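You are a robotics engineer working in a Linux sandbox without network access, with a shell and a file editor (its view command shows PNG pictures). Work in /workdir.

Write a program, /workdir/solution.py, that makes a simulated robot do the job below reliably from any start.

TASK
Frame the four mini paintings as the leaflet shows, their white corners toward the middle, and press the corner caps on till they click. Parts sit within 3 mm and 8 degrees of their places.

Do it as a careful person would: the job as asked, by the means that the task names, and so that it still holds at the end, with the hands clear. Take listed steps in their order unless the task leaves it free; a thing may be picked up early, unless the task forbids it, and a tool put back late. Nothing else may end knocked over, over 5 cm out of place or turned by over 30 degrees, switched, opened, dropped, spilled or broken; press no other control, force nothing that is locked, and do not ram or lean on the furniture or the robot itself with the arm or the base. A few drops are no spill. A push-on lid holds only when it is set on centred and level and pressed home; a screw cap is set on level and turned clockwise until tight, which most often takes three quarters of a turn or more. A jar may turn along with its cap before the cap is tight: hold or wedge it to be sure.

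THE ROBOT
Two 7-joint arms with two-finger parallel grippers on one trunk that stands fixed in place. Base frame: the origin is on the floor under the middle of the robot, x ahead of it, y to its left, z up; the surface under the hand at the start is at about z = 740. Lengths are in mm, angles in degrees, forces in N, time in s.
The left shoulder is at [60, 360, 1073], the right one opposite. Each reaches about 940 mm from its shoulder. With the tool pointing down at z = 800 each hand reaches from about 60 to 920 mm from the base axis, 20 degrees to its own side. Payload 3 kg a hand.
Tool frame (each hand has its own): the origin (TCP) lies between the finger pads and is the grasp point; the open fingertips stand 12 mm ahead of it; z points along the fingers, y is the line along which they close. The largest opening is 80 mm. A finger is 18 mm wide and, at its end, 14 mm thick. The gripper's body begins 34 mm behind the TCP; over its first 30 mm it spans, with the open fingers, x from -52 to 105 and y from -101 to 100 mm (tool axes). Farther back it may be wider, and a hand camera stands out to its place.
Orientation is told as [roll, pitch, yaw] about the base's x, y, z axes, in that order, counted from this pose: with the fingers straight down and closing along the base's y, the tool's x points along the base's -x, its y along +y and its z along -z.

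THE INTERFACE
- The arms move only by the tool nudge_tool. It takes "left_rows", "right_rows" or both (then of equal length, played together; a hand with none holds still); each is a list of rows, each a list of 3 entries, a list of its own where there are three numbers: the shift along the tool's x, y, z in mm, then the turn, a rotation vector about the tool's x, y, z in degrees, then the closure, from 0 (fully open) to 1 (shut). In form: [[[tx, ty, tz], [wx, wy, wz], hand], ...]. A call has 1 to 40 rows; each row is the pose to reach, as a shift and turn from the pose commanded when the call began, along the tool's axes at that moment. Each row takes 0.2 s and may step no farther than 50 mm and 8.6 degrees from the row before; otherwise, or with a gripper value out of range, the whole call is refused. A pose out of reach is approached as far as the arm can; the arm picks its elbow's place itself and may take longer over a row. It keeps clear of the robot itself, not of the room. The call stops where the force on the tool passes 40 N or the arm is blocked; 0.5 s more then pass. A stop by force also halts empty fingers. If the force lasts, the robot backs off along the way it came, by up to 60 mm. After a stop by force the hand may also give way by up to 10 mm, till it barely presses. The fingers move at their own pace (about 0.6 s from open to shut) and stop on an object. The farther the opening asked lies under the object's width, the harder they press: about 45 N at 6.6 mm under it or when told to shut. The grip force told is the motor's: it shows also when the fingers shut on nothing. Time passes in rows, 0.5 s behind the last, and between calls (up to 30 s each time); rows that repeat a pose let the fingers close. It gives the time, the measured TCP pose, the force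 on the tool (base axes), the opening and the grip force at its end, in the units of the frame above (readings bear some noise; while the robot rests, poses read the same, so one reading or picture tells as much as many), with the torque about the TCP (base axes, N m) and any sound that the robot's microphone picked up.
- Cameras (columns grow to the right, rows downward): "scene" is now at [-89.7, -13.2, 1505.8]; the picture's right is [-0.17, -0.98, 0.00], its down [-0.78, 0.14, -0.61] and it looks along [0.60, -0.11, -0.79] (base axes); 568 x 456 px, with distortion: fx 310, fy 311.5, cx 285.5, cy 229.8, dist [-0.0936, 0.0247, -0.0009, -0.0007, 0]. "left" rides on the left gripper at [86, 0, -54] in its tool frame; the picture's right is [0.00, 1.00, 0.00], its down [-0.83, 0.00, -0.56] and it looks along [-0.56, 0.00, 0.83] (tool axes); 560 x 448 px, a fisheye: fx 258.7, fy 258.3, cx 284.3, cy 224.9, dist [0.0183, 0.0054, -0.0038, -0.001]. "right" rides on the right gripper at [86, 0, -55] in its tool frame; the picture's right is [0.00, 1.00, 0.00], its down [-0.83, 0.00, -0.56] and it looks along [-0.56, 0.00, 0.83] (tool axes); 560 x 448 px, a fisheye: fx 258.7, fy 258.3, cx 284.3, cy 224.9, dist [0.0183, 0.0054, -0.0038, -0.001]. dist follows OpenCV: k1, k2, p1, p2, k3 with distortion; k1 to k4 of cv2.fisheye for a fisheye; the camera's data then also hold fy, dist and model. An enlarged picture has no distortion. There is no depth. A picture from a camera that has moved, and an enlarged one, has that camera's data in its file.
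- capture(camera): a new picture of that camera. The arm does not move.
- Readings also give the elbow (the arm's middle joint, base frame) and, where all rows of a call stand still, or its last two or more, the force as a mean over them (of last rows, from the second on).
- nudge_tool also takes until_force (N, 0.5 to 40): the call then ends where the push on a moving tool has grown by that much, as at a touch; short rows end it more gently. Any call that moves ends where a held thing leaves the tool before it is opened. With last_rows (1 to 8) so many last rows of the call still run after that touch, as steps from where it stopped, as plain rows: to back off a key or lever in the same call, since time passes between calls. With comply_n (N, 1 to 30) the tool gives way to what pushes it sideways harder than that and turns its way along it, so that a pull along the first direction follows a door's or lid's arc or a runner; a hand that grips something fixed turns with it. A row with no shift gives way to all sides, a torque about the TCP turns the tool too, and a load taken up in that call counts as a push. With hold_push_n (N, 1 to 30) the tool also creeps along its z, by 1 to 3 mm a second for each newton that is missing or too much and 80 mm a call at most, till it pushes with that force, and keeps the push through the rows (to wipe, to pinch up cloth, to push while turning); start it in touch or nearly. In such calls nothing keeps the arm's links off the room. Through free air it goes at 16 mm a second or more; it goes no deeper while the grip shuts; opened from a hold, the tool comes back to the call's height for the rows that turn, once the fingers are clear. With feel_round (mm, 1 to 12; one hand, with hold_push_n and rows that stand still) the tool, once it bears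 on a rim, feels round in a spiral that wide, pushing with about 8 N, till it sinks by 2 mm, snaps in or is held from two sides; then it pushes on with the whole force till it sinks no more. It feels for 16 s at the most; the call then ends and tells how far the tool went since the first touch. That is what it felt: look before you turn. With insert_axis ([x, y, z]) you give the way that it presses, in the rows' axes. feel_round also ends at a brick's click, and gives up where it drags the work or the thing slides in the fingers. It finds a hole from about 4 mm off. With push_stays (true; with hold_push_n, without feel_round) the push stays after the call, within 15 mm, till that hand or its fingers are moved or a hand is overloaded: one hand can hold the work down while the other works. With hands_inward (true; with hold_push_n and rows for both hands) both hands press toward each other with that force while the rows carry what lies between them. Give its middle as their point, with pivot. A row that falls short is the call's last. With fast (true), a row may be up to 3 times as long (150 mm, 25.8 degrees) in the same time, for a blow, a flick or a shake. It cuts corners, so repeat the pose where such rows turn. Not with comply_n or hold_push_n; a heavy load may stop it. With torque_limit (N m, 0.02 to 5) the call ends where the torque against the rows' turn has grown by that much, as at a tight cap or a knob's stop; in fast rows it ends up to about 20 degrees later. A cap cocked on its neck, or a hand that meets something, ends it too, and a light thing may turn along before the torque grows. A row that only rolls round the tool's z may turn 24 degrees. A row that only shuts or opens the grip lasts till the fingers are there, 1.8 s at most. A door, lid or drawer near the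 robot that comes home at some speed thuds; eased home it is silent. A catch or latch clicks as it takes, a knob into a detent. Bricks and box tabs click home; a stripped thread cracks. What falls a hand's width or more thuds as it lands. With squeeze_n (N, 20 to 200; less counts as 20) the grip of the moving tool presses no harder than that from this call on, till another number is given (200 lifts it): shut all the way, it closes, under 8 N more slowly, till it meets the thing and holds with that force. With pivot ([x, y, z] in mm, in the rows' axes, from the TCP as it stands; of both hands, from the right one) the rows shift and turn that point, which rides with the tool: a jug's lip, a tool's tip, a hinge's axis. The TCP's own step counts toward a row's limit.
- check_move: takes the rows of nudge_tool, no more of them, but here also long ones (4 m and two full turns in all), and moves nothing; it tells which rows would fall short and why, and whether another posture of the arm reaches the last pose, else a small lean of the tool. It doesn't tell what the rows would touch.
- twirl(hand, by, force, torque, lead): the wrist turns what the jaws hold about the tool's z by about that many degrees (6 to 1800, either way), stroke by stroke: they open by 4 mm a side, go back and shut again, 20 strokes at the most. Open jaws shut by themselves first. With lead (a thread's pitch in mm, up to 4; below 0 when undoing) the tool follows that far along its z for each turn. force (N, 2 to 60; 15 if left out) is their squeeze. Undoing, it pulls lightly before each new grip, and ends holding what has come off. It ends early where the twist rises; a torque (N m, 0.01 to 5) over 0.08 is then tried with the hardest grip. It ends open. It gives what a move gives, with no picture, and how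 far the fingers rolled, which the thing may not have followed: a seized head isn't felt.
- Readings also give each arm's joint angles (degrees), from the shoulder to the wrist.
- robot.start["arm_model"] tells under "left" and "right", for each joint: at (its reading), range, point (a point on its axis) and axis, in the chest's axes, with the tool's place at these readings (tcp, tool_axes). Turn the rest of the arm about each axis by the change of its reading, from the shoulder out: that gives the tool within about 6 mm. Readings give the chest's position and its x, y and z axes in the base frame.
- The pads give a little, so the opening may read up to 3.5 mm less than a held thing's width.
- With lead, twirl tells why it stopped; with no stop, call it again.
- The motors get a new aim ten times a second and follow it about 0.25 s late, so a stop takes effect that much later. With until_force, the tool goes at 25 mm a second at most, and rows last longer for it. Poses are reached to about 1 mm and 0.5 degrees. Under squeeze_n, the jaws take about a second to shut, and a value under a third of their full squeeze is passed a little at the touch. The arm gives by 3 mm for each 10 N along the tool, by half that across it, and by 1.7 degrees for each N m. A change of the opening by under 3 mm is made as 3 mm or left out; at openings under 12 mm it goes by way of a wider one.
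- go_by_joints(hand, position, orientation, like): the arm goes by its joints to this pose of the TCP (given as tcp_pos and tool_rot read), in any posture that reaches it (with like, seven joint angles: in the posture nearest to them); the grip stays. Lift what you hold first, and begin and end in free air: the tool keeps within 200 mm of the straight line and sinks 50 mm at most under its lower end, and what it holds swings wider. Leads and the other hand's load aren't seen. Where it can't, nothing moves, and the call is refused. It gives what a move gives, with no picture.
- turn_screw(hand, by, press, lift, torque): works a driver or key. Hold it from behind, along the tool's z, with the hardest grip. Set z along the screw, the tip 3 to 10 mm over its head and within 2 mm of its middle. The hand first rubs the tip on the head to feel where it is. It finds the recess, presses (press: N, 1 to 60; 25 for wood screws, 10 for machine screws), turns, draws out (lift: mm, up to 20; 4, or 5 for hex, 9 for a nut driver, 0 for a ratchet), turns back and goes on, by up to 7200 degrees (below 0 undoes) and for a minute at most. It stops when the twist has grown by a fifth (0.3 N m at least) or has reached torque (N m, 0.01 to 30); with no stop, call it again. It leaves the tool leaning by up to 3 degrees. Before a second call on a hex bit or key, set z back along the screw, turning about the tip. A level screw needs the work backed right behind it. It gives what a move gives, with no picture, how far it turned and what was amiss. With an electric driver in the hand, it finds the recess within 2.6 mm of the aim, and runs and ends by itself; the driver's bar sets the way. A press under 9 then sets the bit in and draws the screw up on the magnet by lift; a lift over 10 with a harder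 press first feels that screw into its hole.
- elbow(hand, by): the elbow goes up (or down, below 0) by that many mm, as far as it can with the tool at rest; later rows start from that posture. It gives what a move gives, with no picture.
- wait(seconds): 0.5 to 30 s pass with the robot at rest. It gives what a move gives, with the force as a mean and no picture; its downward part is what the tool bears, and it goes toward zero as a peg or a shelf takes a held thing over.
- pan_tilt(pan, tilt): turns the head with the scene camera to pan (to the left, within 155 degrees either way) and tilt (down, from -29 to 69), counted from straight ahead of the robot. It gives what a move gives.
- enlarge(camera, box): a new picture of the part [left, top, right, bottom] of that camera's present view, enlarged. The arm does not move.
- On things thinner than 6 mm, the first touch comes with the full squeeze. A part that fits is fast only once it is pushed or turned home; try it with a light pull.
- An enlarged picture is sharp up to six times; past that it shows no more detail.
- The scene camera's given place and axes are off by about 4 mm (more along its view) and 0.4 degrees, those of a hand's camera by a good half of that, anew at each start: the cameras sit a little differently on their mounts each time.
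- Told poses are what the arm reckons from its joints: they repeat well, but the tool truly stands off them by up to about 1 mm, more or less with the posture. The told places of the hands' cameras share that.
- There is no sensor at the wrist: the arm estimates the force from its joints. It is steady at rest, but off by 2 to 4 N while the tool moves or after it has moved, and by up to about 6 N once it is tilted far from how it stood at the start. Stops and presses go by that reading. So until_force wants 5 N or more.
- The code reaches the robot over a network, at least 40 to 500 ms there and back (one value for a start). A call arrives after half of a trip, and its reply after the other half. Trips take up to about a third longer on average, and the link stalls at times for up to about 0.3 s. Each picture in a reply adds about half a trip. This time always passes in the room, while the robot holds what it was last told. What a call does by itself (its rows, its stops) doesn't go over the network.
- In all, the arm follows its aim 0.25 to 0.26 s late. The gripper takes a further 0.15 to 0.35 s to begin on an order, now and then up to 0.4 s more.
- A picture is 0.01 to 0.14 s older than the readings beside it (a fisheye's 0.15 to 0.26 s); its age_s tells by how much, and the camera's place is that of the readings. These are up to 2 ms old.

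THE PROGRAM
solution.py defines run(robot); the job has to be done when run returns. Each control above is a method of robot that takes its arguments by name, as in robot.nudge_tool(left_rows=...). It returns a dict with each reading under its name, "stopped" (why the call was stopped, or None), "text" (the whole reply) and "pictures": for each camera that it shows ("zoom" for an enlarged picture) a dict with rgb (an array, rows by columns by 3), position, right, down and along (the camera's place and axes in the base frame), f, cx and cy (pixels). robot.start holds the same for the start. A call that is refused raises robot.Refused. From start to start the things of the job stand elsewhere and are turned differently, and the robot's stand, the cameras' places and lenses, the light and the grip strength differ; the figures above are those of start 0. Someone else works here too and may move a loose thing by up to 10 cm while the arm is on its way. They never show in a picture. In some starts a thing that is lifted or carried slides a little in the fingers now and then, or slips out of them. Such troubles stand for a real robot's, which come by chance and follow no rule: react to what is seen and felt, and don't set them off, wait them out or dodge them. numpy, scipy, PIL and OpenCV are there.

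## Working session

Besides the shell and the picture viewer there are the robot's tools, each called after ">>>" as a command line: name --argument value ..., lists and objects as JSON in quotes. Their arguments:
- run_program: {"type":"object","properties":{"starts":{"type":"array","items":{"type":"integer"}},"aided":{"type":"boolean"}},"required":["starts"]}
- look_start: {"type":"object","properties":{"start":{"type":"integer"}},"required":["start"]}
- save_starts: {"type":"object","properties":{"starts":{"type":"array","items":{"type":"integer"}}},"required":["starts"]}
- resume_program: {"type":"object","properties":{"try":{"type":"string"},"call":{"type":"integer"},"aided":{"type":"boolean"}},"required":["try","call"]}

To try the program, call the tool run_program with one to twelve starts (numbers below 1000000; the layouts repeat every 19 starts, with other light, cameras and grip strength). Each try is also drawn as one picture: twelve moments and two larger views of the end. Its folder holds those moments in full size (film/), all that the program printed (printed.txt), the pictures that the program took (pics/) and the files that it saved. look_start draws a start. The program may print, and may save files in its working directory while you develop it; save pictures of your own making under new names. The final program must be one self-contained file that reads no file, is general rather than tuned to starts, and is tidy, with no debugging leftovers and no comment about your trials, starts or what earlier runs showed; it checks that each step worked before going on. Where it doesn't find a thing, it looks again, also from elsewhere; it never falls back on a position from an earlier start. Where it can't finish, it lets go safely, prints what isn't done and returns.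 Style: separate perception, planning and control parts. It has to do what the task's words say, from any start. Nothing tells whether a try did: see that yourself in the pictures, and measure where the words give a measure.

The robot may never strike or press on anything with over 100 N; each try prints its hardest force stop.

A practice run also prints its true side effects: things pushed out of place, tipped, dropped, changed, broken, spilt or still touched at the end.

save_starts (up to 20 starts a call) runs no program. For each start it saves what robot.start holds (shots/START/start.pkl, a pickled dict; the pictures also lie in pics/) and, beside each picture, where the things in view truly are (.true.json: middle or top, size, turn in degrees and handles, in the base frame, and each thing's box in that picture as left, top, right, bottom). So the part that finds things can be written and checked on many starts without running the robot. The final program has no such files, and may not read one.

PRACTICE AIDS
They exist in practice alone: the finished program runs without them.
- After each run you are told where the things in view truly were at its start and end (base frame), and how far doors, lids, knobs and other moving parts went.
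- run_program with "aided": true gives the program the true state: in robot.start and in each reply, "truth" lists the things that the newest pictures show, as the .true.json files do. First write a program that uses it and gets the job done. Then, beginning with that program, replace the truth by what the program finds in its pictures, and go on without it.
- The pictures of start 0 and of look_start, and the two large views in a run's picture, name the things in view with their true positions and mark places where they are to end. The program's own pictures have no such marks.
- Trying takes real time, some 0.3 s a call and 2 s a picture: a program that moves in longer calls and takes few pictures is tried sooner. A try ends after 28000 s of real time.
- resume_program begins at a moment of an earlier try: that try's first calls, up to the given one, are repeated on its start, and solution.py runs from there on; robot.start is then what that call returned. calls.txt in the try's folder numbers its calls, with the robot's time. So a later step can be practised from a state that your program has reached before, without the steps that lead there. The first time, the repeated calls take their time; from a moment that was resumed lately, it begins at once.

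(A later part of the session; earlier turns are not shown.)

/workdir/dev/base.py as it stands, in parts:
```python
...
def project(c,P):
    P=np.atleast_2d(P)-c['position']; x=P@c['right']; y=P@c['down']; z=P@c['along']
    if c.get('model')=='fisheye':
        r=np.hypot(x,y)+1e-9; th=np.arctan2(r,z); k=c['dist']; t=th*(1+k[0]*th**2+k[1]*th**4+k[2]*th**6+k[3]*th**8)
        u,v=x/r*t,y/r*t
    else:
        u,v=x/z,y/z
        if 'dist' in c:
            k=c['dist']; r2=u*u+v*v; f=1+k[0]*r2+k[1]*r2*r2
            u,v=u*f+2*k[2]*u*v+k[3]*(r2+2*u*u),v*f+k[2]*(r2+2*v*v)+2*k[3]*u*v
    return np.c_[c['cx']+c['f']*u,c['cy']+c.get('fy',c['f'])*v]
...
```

View /workdir/v/a.png

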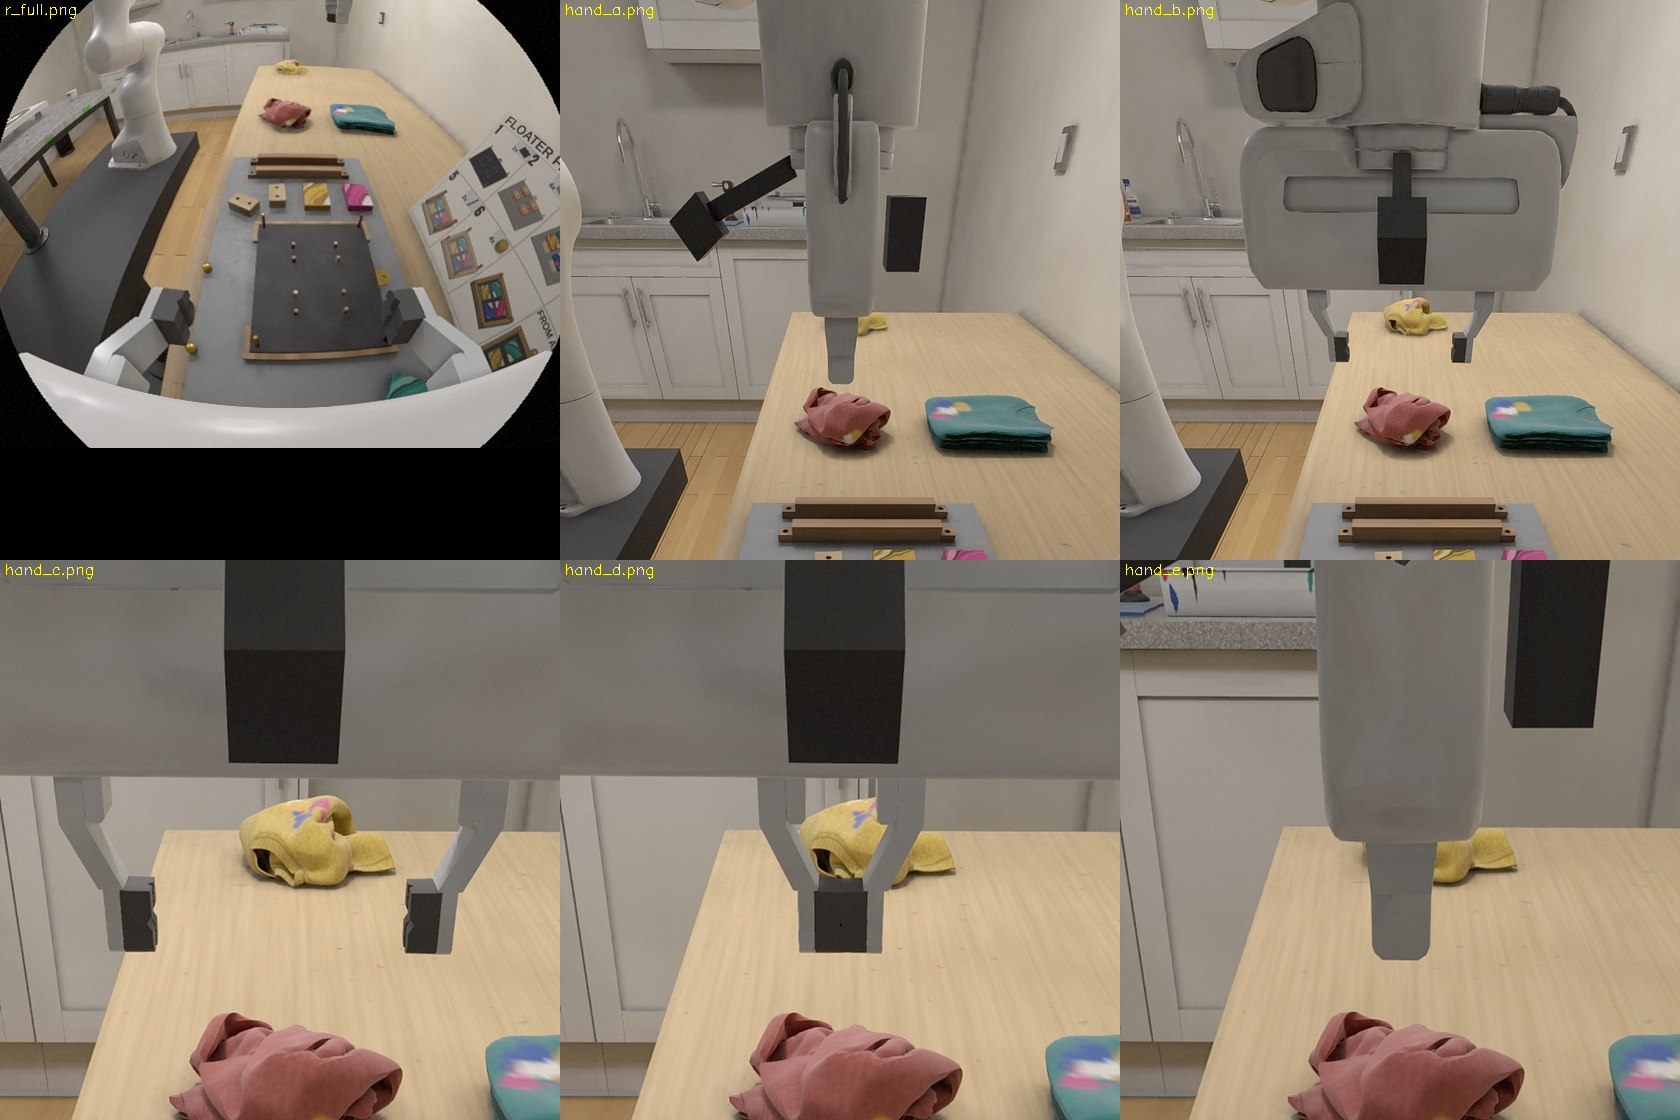

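View /workdir/v/b.png

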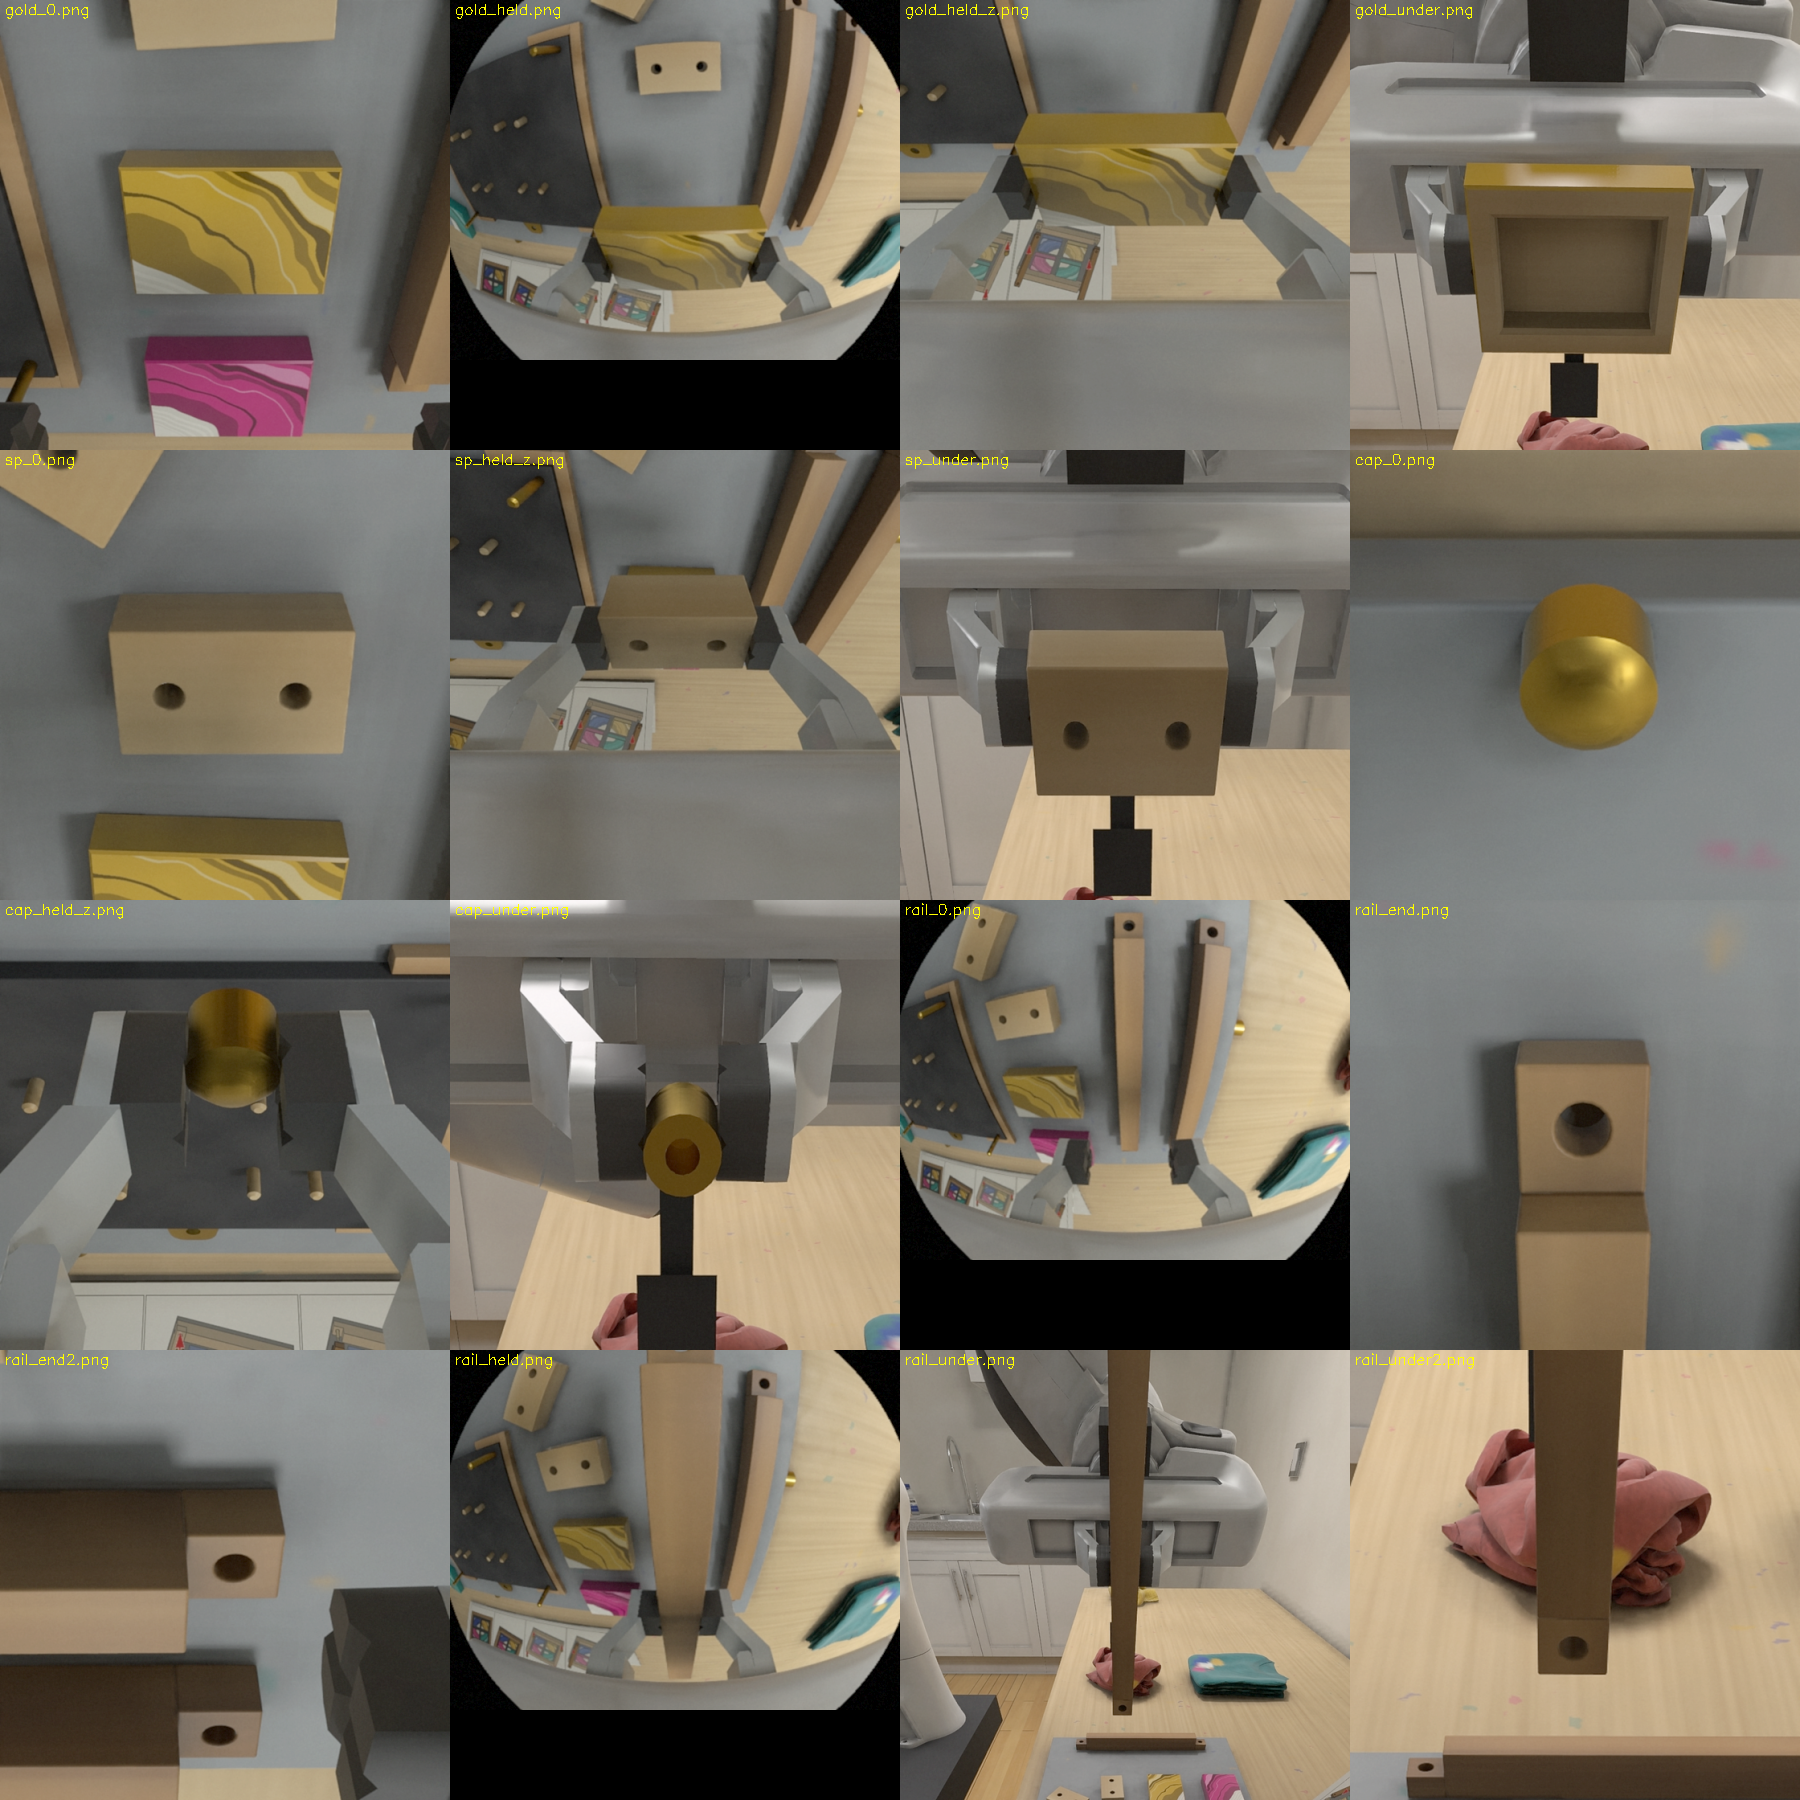

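```bash
cd /workdir; cat > dev/rect.py <<'EOF'
import sys,json,pickle,cv2,numpy as np
def project(c,P):
    P=np.atleast_2d(P)-np.array(c['position']); x=P@np.array(c['right']); y=P@np.array(c['down']); z=P@np.array(c['along'])
    if c.get('model')=='fisheye':
        r=np.hypot(x,y)+1e-9; th=np.arctan2(r,z); k=c['dist']; t=th*(1+k[0]*th**2+k[1]*th**4+k[2]*th**6+k[3]*th**8)
        u,v=x/r*t,y/r*t
    else:
        u,v=x/z,y/z
        if 'dist' in c:
            k=c['dist']; r2=u*u+v*v; f=1+k[0]*r2+k[1]*r2*r2
            u,v=u*f+2*k[2]*u*v+k[3]*(r2+2*u*u),v*f+k[2]*(r2+2*v*v)+2*k[3]*u*v
    return np.c_[c['cx']+c['f']*u,c['cy']+c.get('fy',c['f'])*v]
def load(base):
    c=json.load(open(base+'.json')); c['rgb']=cv2.imread(base+'.png'); return c
def top(c,z,x0,x1,y0,y1,s,grid=50):
    X,Y=np.meshgrid(np.arange(x1,x0,-s),np.arange(y1,y0,-s),indexing='ij')
    uv=project(c,np.c_[X.ravel(),Y.ravel(),np.full(X.size,z)]).astype(np.float32)
    im=cv2.remap(c['rgb'],uv[:,0].reshape(X.shape),uv[:,1].reshape(X.shape),cv2.INTER_CUBIC)
    im=(255*(im/255.)**0.7).astype(np.uint8)
    for x in range(int(np.ceil(x0/grid)*grid),int(x1),grid):
        r=int(round((x1-x)/s)); im[r,::4]=(0,255,0); cv2.putText(im,str(x),(2,r-2),0,0.4,(0,255,255))
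    for y in range(int(np.ceil(y0/grid)*grid),int(y1),grid):
        r=min(im.shape[1]-1,int(round((y1-y)/s))); im[::4,r]=(0,255,0); cv2.putText(im,str(y),(r+2,10),0,0.4,(0,255,255))
    return im
EOF
python3 -c "
import sys; sys.path.insert(0,'dev')
from rect import *
a=top(load('shots/0/pics/000_right'),758,280,720,-520,330,0.6)
b=top(load('shots/0/pics/000_left'),758,280,720,-520,330,0.6)
cv2.imwrite('v/a.png',np.vstack([a,b]))
c=load('runs/002_start0/pics/015_zoom')
cv2.imwrite('v/b.png',top(c,766,370,640,-220,60,0.22,10))
"
```

```text
(no output)
```

View /workdir/v/a.png

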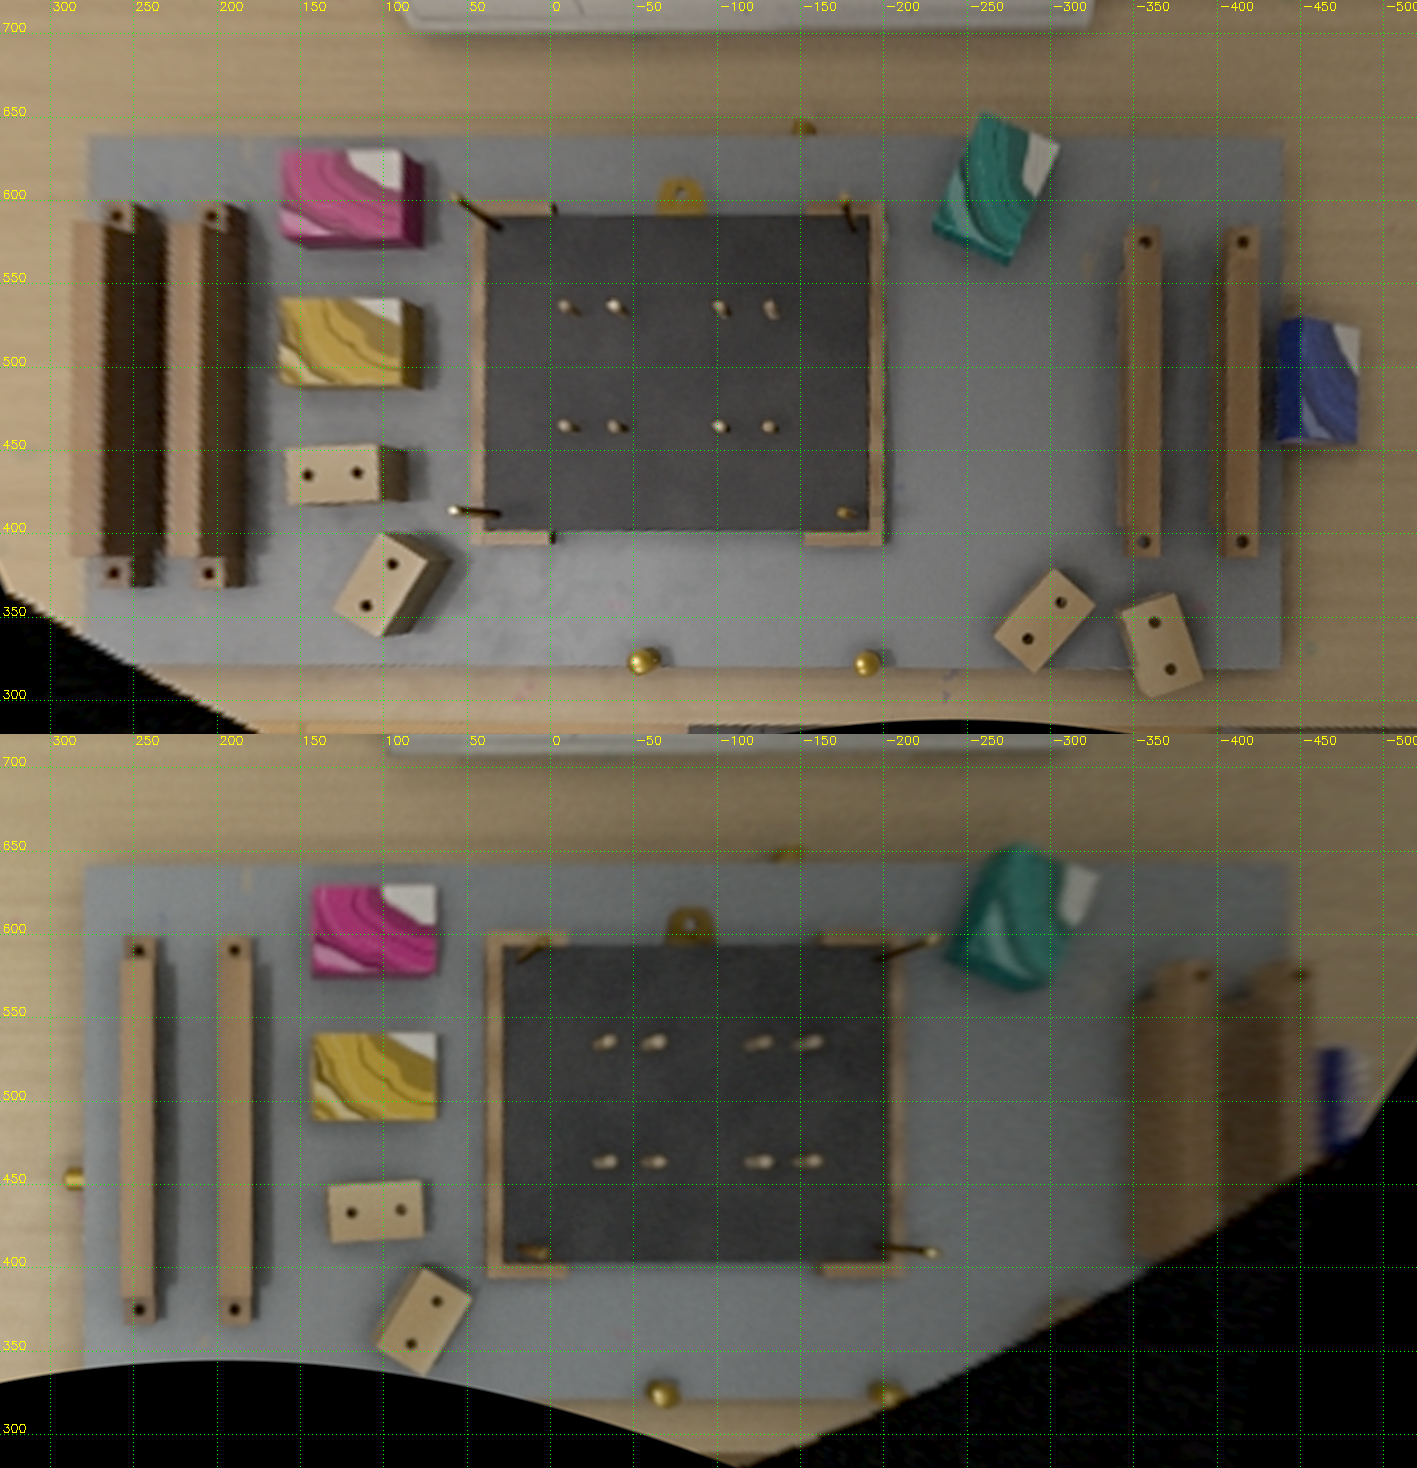

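View /workdir/v/b.png

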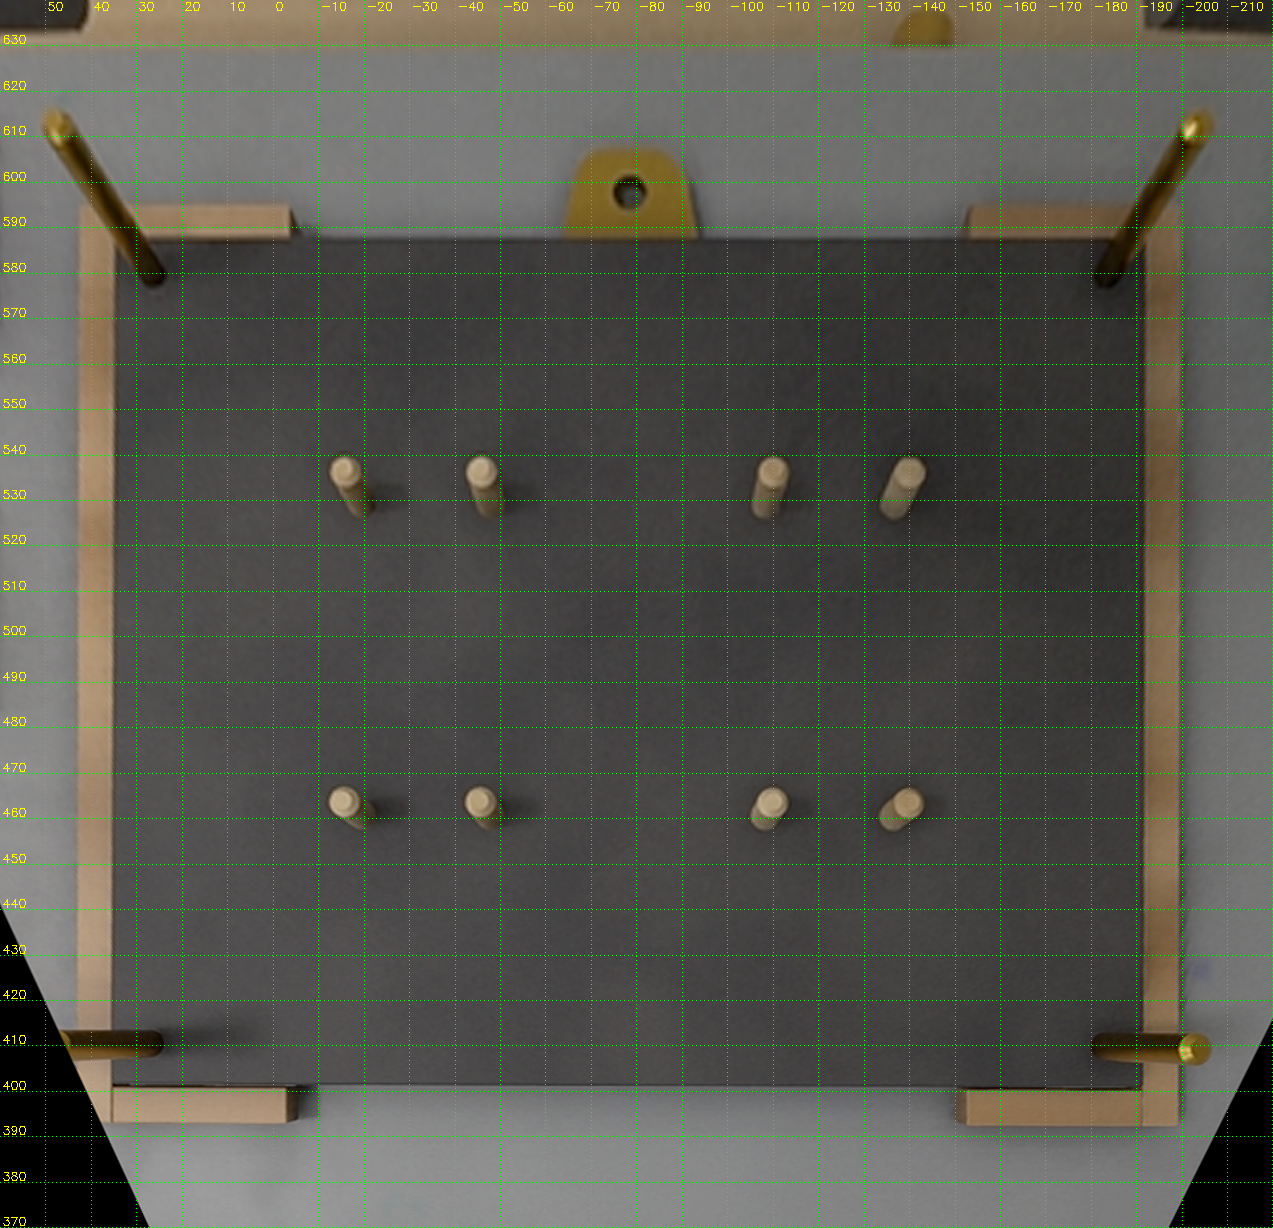

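```bash
cd /workdir; mkdir -p src; cat > src/a_geometry.py <<'EOF'
import itertools
from dataclasses import dataclass, field

import cv2
import numpy as np
from scipy.spatial.transform import Rotation

# ======================================================================================
# Geometry. Poses are 4 x 4 matrices, lengths mm, angles degrees.
# ======================================================================================

EX, EY, EZ = np.eye(3)


def pose(rotation=None, position=(0, 0, 0)):
    result = np.eye(4)
    if rotation is not None:
        result[:3, :3] = rotation
    result[:3, 3] = position
    return result


def shift(x=0.0, y=0.0, z=0.0):
    return pose(None, (x, y, z))


def rot(vector):
    """Rotation matrix (or matrices) of a rotation vector in degrees."""
    return Rotation.from_rotvec(np.asarray(vector, float), degrees=True).as_matrix()


def rotvec(matrix):
    return Rotation.from_matrix(matrix[..., :3, :3]).as_rotvec(degrees=True)


def turn(axis, angle):
    return pose(rot(np.asarray(axis) * angle))


def inverse(frame):
    back = frame[:3, :3].T
    return pose(back, -back @ frame[:3, 3])


def apply(frame, points):
    return np.asarray(points) @ frame[:3, :3].T + frame[:3, 3]


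def unit(vectors):
    vectors = np.asarray(vectors, float)
    return vectors / (np.linalg.norm(vectors, axis=-1, keepdims=True) + 1e-12)


def angle_between(a, b):
    return np.degrees(np.arccos(np.clip(np.sum(unit(a) * unit(b), axis=-1), -1, 1)))


def apart(a, b):
    """Distance and angle between two poses."""
    return np.linalg.norm(a[:3, 3] - b[:3, 3]), np.linalg.norm(rotvec(a[:3, :3].T @ b[:3, :3]))


def swing(a, b):
    """The smallest rotation that takes direction a to direction b."""
    axis = np.cross(a, b)
    if np.linalg.norm(axis) < 1e-9:
        axis = np.cross(a, np.eye(3)[np.argmin(np.abs(a))])
    return rot(unit(axis) * angle_between(a, b))


def axes(z, y):
    """The rotation with the given z axis whose y axis is nearest to y."""
    z = unit(z)
    x = unit(np.cross(y, z))
    return np.column_stack([x, np.cross(z, x), z])


def raised(frame, height):
    return shift(z=height) @ frame


def heading(frame):
    return np.degrees(np.arctan2(frame[1, 0], frame[0, 0]))


class Boxes:
    """A set of oriented boxes."""

    SIGNS = np.array(list(itertools.product((-1.0, 1.0), repeat=3)))

    def __init__(self, frames=(), halves=()):
        self.frames = np.asarray(frames, float).reshape(-1, 4, 4)
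        self.halves = np.asarray(halves, float).reshape(-1, 3)

    @classmethod
    def spanning(cls, *spans):
        """Boxes along the axes, each given as (x0, x1, y0, y1, z0, z1)."""
        spans = np.asarray(spans, float).reshape(-1, 3, 2)
        return cls([pose(None, span.mean(1)) for span in spans], np.ptp(spans, axis=2) / 2)

    def __len__(self):
        return len(self.halves)

    def __add__(self, other):
        return Boxes(np.concatenate([self.frames, other.frames]), np.concatenate([self.halves, other.halves]))

    def moved(self, frame):
        return Boxes(frame @ self.frames, self.halves)

    def grown(self, margin):
        return Boxes(self.frames, self.halves + margin)

    def corners(self):
        local = self.SIGNS[None] * self.halves[:, None]
        return (local @ self.frames[:, :3, :3].transpose(0, 2, 1) + self.frames[:, None, :3, 3]).reshape(-1, 3)

    def clearance(self, other, far=40.0):
        """The least gap to the other boxes by separating axes, at most far; below zero they overlap."""
        offset = other.frames[None, :, :3, 3] - self.frames[:, None, :3, 3]
        outside = np.abs(np.einsum('abi,bij->abj', offset, other.frames[:, :3, :3])) - other.halves[None]
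        i, j = np.nonzero(outside.max(2, initial=-np.inf) - np.linalg.norm(self.halves, axis=1)[:, None] < far)
        if not len(i):
            return far
        mine, theirs = self.frames[i, :3, :3].transpose(0, 2, 1), other.frames[j, :3, :3].transpose(0, 2, 1)
        crossed = np.cross(mine[:, :, None], theirs[:, None]).reshape(-1, 9, 3)
        lines = np.concatenate([mine, theirs, crossed], axis=1)
        lengths = np.linalg.norm(lines, axis=2)
        reach = sum((np.abs(lines @ rows.transpose(0, 2, 1)) * halves[:, None]).sum(2)
                    for rows, halves in ((mine, self.halves[i]), (theirs, other.halves[j])))
        gaps = (np.abs(np.einsum('pki,pi->pk', lines, offset[i, j])) - reach) / np.maximum(lengths, 1e-3)
        return min(far, np.where(lengths > 1e-3, gaps, -np.inf).max(1).min())

    def hide(self, eye, points):
        """Which of the points the boxes hide from the eye."""
        hidden = np.zeros(len(points), bool)
        for frame, half in zip(self.frames, self.halves):
            start = (eye - frame[:3, 3]) @ frame[:3, :3]
            ray = (points - eye) @ frame[:3, :3]
            ray = np.where(np.abs(ray) < 1e-9, 1e-9, ray)
            a, b = (-half - start) / ray, (half - start) / ray
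            enter, leave = np.minimum(a, b).max(1), np.maximum(a, b).min(1)
            hidden |= (enter < leave) & (enter < 1) & (leave > 0)
        return hidden
EOF
cat > src/c_robot.py <<'EOF'


# ======================================================================================
# The robot's own shape and kinematics
# ======================================================================================

TOOL_DOWN = np.diag([-1.0, 1.0, -1.0])


class Kinematics:
    """One arm's joints, from the model that the robot tells at the start."""

    def __init__(self, start, side):
        model = start['arm_model'][side]
        chest = pose(np.array(start['chest axes']).T, start['chest position'])
        self.home = np.array(model['at'])
        self.low, self.high = np.array(model['range']).T
        self.points = apply(chest, model['point'])
        self.axes = unit(np.array(model['axis']) @ chest[:3, :3].T)
        self.tool = chest @ pose(Rotation.from_matrix(np.array(model['tool_axes']).T).as_matrix(), model['tcp'])
        self.shoulder = self.points[1]

    def forward(self, joints):
        """For each row of joint angles: the tool's pose, and a point on each joint's axis with that axis."""
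        count = len(joints)
        turns = rot(((joints - self.home)[:, :, None] * self.axes).reshape(-1, 3)).reshape(count, 7, 3, 3)
        frame = np.tile(np.eye(4), (count, 1, 1))
        step = frame.copy()
        points, lines = np.empty((2, count, 7, 3))
        for k in range(7):
            points[:, k] = frame[:, :3, :3] @ self.points[k] + frame[:, :3, 3]
            lines[:, k] = frame[:, :3, :3] @ self.axes[k]
            step[:, :3, :3] = turns[:, k]
            step[:, :3, 3] = self.points[k] - turns[:, k] @ self.points[k]
            frame = frame @ step
        return frame @ self.tool, points, lines

    def solve(self, goals, margin=5.0):
        """Elbow-up joint angles for each goal, and whether they reach it."""
        goals = np.asarray(goals).reshape(-1, 4, 4)
        low, high = self.low + margin, self.high - margin
        low[3] += 25.0
        rest = np.array([0.0, 20.0, 0.0, 120.0, 0.0, 45.0, 0.0])
        joints = np.tile(rest, (len(goals), 1))
        way = goals[:, :3, 3] - 150 * goals[:, :3, 2] - self.shoulder
        joints[:, 0] = np.degrees(np.arctan2(way[:, 1], way[:, 0])) * self.axes[0, 2]
        tools, _, lines = self.forward(joints)
        local = tools[:, :3, :3].transpose(0, 2, 1) @ goals[:, :3, :3]
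        twist = np.degrees(np.arctan2(local[:, 1, 0] - local[:, 0, 1], local[:, 0, 0] + local[:, 1, 1]))
        middle = (low[6] + high[6]) / 2
        joints[:, 6] = (twist * np.sum(lines[:, 6] * tools[:, :3, 2], 1) - middle + 180) % 360 - 180 + middle
        ease = np.array([1.0, 1.0, 0.4, 1.0, 1.0, 1.0, 1.0])
        for _ in range(45):
            joints = np.clip(joints, low, high)
            tools, points, lines = self.forward(joints)
            error = np.hstack([(goals[:, :3, 3] - tools[:, :3, 3]) / 300,
                               np.radians(rotvec(goals[:, :3, :3] @ tools[:, :3, :3].transpose(0, 2, 1)))])
            if np.abs(error).max() < 2e-3:
                break
            rows = np.concatenate([np.cross(lines, tools[:, None, :3, 3] - points) / 300, lines], axis=2)
            free = np.tile(ease, (len(goals), 1))
            for _ in range(2):
                scaled = rows * free[:, :, None]
                normal = rows.transpose(0, 2, 1) @ scaled + 2e-3 * np.eye(6)
                step = np.degrees(scaled @ np.linalg.solve(normal, error[:, :, None]))[:, :, 0]
                free[((joints <= low) & (step < 0)) | ((joints >= high) & (step > 0))] = 0
            joints = joints + step * np.minimum(1, 15 / (np.abs(step).max(1, keepdims=True) + 1e-9))
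        return np.clip(joints, low, high), (np.abs(error).max(1) < 4e-3) & (np.abs(joints[:, 2]) < 75)
EOF
cat > dev/t_kin.py <<'EOF'
import pickle,time
exec(open('src/a_geometry.py').read()); exec(open('src/c_robot.py').read())
st=pickle.load(open('shots/0/start.pkl','rb'))
K=Kinematics(st,'left'); KR=Kinematics(st,'right')
T,_,_=K.forward(np.array([[35.4, 28.2, 18.2, 134.5, -25.8, 20.2, 76.1],[1.6, -9.5, 31.8, 139.1, 6.8, 49.3, 118.5]])); print(T.round(2))
xs=np.arange(240,860,30); ys=np.arange(560,-460,-40)
for k in (K,):
  G=np.array([pose(TOOL_DOWN,(x,y,775)) for x in xs for y in ys])
  t=time.time(); q,ok=k.solve(G); print(time.time()-t,len(G))
  print('    ',' '.join('%4d'%y for y in ys))
  for i,x in enumerate(xs): print('%4d'%x,' '.join(('%4d'%q[i*len(ys)+j,3]) if ok[i*len(ys)+j] else '   .' for j in range(len(ys))))
for k in (K,KR):
  G=np.array([pose(rot(EZ*a)@TOOL_DOWN,(500,0,775)) for a in range(-180,180,20)])
  q,ok=k.solve(G); print(ok.astype(int)); print(q[:,6].round()); print(q[:,2].round())
EOF
python3 dev/t_kin.py
```

```text
[[[-1.00000e+00 -0.00000e+00  0.00000e+00  3.30690e+02]
  [-0.00000e+00  1.00000e+00 -0.00000e+00 -6.05800e+01]
  [-0.00000e+00 -0.00000e+00 -1.00000e+00  7.73290e+02]
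  [ 0.00000e+00  0.00000e+00  0.00000e+00  1.00000e+00]]

 [[-0.00000e+00 -1.00000e+00 -0.00000e+00  4.49600e+02]
  [-1.00000e+00  0.00000e+00 -0.00000e+00  1.00160e+02]
  [ 0.00000e+00  0.00000e+00 -1.00000e+00  1.00001e+03]
  [ 0.00000e+00  0.00000e+00  0.00000e+00  1.00000e+00]]]
0.12363767623901367 546
      560  520  480  440  400  360  320  280  240  200  160  120   80   40    0  -40  -80 -120 -160 -200 -240 -280 -320 -360 -400 -440
 240  168  168  167  168  168  168    .    .    .  168  168  168  165  159  153  147  140  133  125  117  108   98   87   73   54    .
 270  168  168  168  168  167  167  167  168  168  168  168  167  162  156  151  144  137  130  123  115  106   96   84   70   48    .
 300  168  168  168  168  168  168  168  168  168  168  168  164  159  153  148  141  135  128  120  112  103   93   81   66   39    .
 330  164  168  168  168  168  168  168  168  168  168  164  160  155  150  145  138  132  125  117  109  100   89   77   61    .    .
 360  160  164  167  169  169  168  169  169  167  164  160  156  152  147  141  135  129  122  114  106   96   86   73   54    .    .
 390  156  159  162  164  165  165  165  164  162  159  156  152  148  143  137  131  125  118  110  102   92   81   67   45    .    .
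 420  151  155  157  159  160  160  160  159  157  155  151  148  143  139  133  127  121  114  106   98   88   76   61    .    .    .
 450  147  150  152  154  155  155  155  154  152  150  147  143  139  134  129  123  117  110  102   93   83   70   52    .    .    .
 480  142  145  147  149  150  150  150  149  147  145  142  138  134  130  124  119  112  105   97   88   77   63   36    .    .    .
 510  137  139  142  143  144  145  144  143  142  139  137  133  129  125  119  114  107  100   92   82   70   53    .    .    .    .
 540  131  134  136  138  139  139  139  138  136  134  131  128  124  119  114  108  102   94   85   75   61   36    .    .    .    .
 570  125  128  130  132  133  133  133  132  130  128  125  122  118  114  108  102   96   88   78   67   49    .    .    .    .    .
 600  120  122  124  126  127  127  127  126  124  122  119  116  112  108  102   96   89   80   70   56    .    .    .    .    .    .
 630  113  116  118  120  120  121  120  120  118  116  113  110  106  101   95   89   81   72   59   36    .    .    .    .    .    .
 660  106  109  111  113  114  114  114  113  111  109  106  103   99   94   88   81   72   61   43    .    .    .    .    .    .    .
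 690   99  102  104  106  107  107  107  106  104  102   99   95   91   86   79   71   61   45    .    .    .    .    .    .    .    .
 720   91   94   96   98   99   99   99   98   96   94   91   87   82   76   69   59   44    .    .    .    .    .    .    .    .    .
 750   82   85   88   89   91   91   91   89   88   85   82   78   72   65   55   38    .    .    .    .    .    .    .    .    .    .
 780   71   75   78   80   81   81   81   80   78   75   71   66   59   48    .    .    .    .    .    .    .    .    .    .    .    .
 810   57   62   66   68   69   70   69   68   66   62   57   49   36    .    .    .    .    .    .    .    .    .    .    .    .    .
 840    .   40   47   51   54   54   54   51   47   40    .    .    .    .    .    .    .    .    .    .    .    .    .    .    .    .
[1 1 1 1 1 1 1 1 1 1 1 1 1 1 1 1 1 1]
[-141. -121. -101.  -81.  -61.  -41.  -21.   -1.   19.   39.   59.   79.
   99.  113. -202. -201. -181. -161.]
[ 0.  0.  0.  0.  0.  0.  0.  0.  0.  0.  0.  0.  0. -8. 22.  0.  0.  0.]
[1 1 1 1 1 1 1 1 1 1 1 1 1 1 1 1 1 1]
[-141. -161. -181. -201. -202.  113.   99.   79.   59.   39.   19.   -1.
  -21.  -41.  -61.  -81. -101. -121.]
[-0. -0. -0. -0. 22. -8. -0. -0. -0. -0. -0. -0. -0. -0. -0. -0. -0. -0.]
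```

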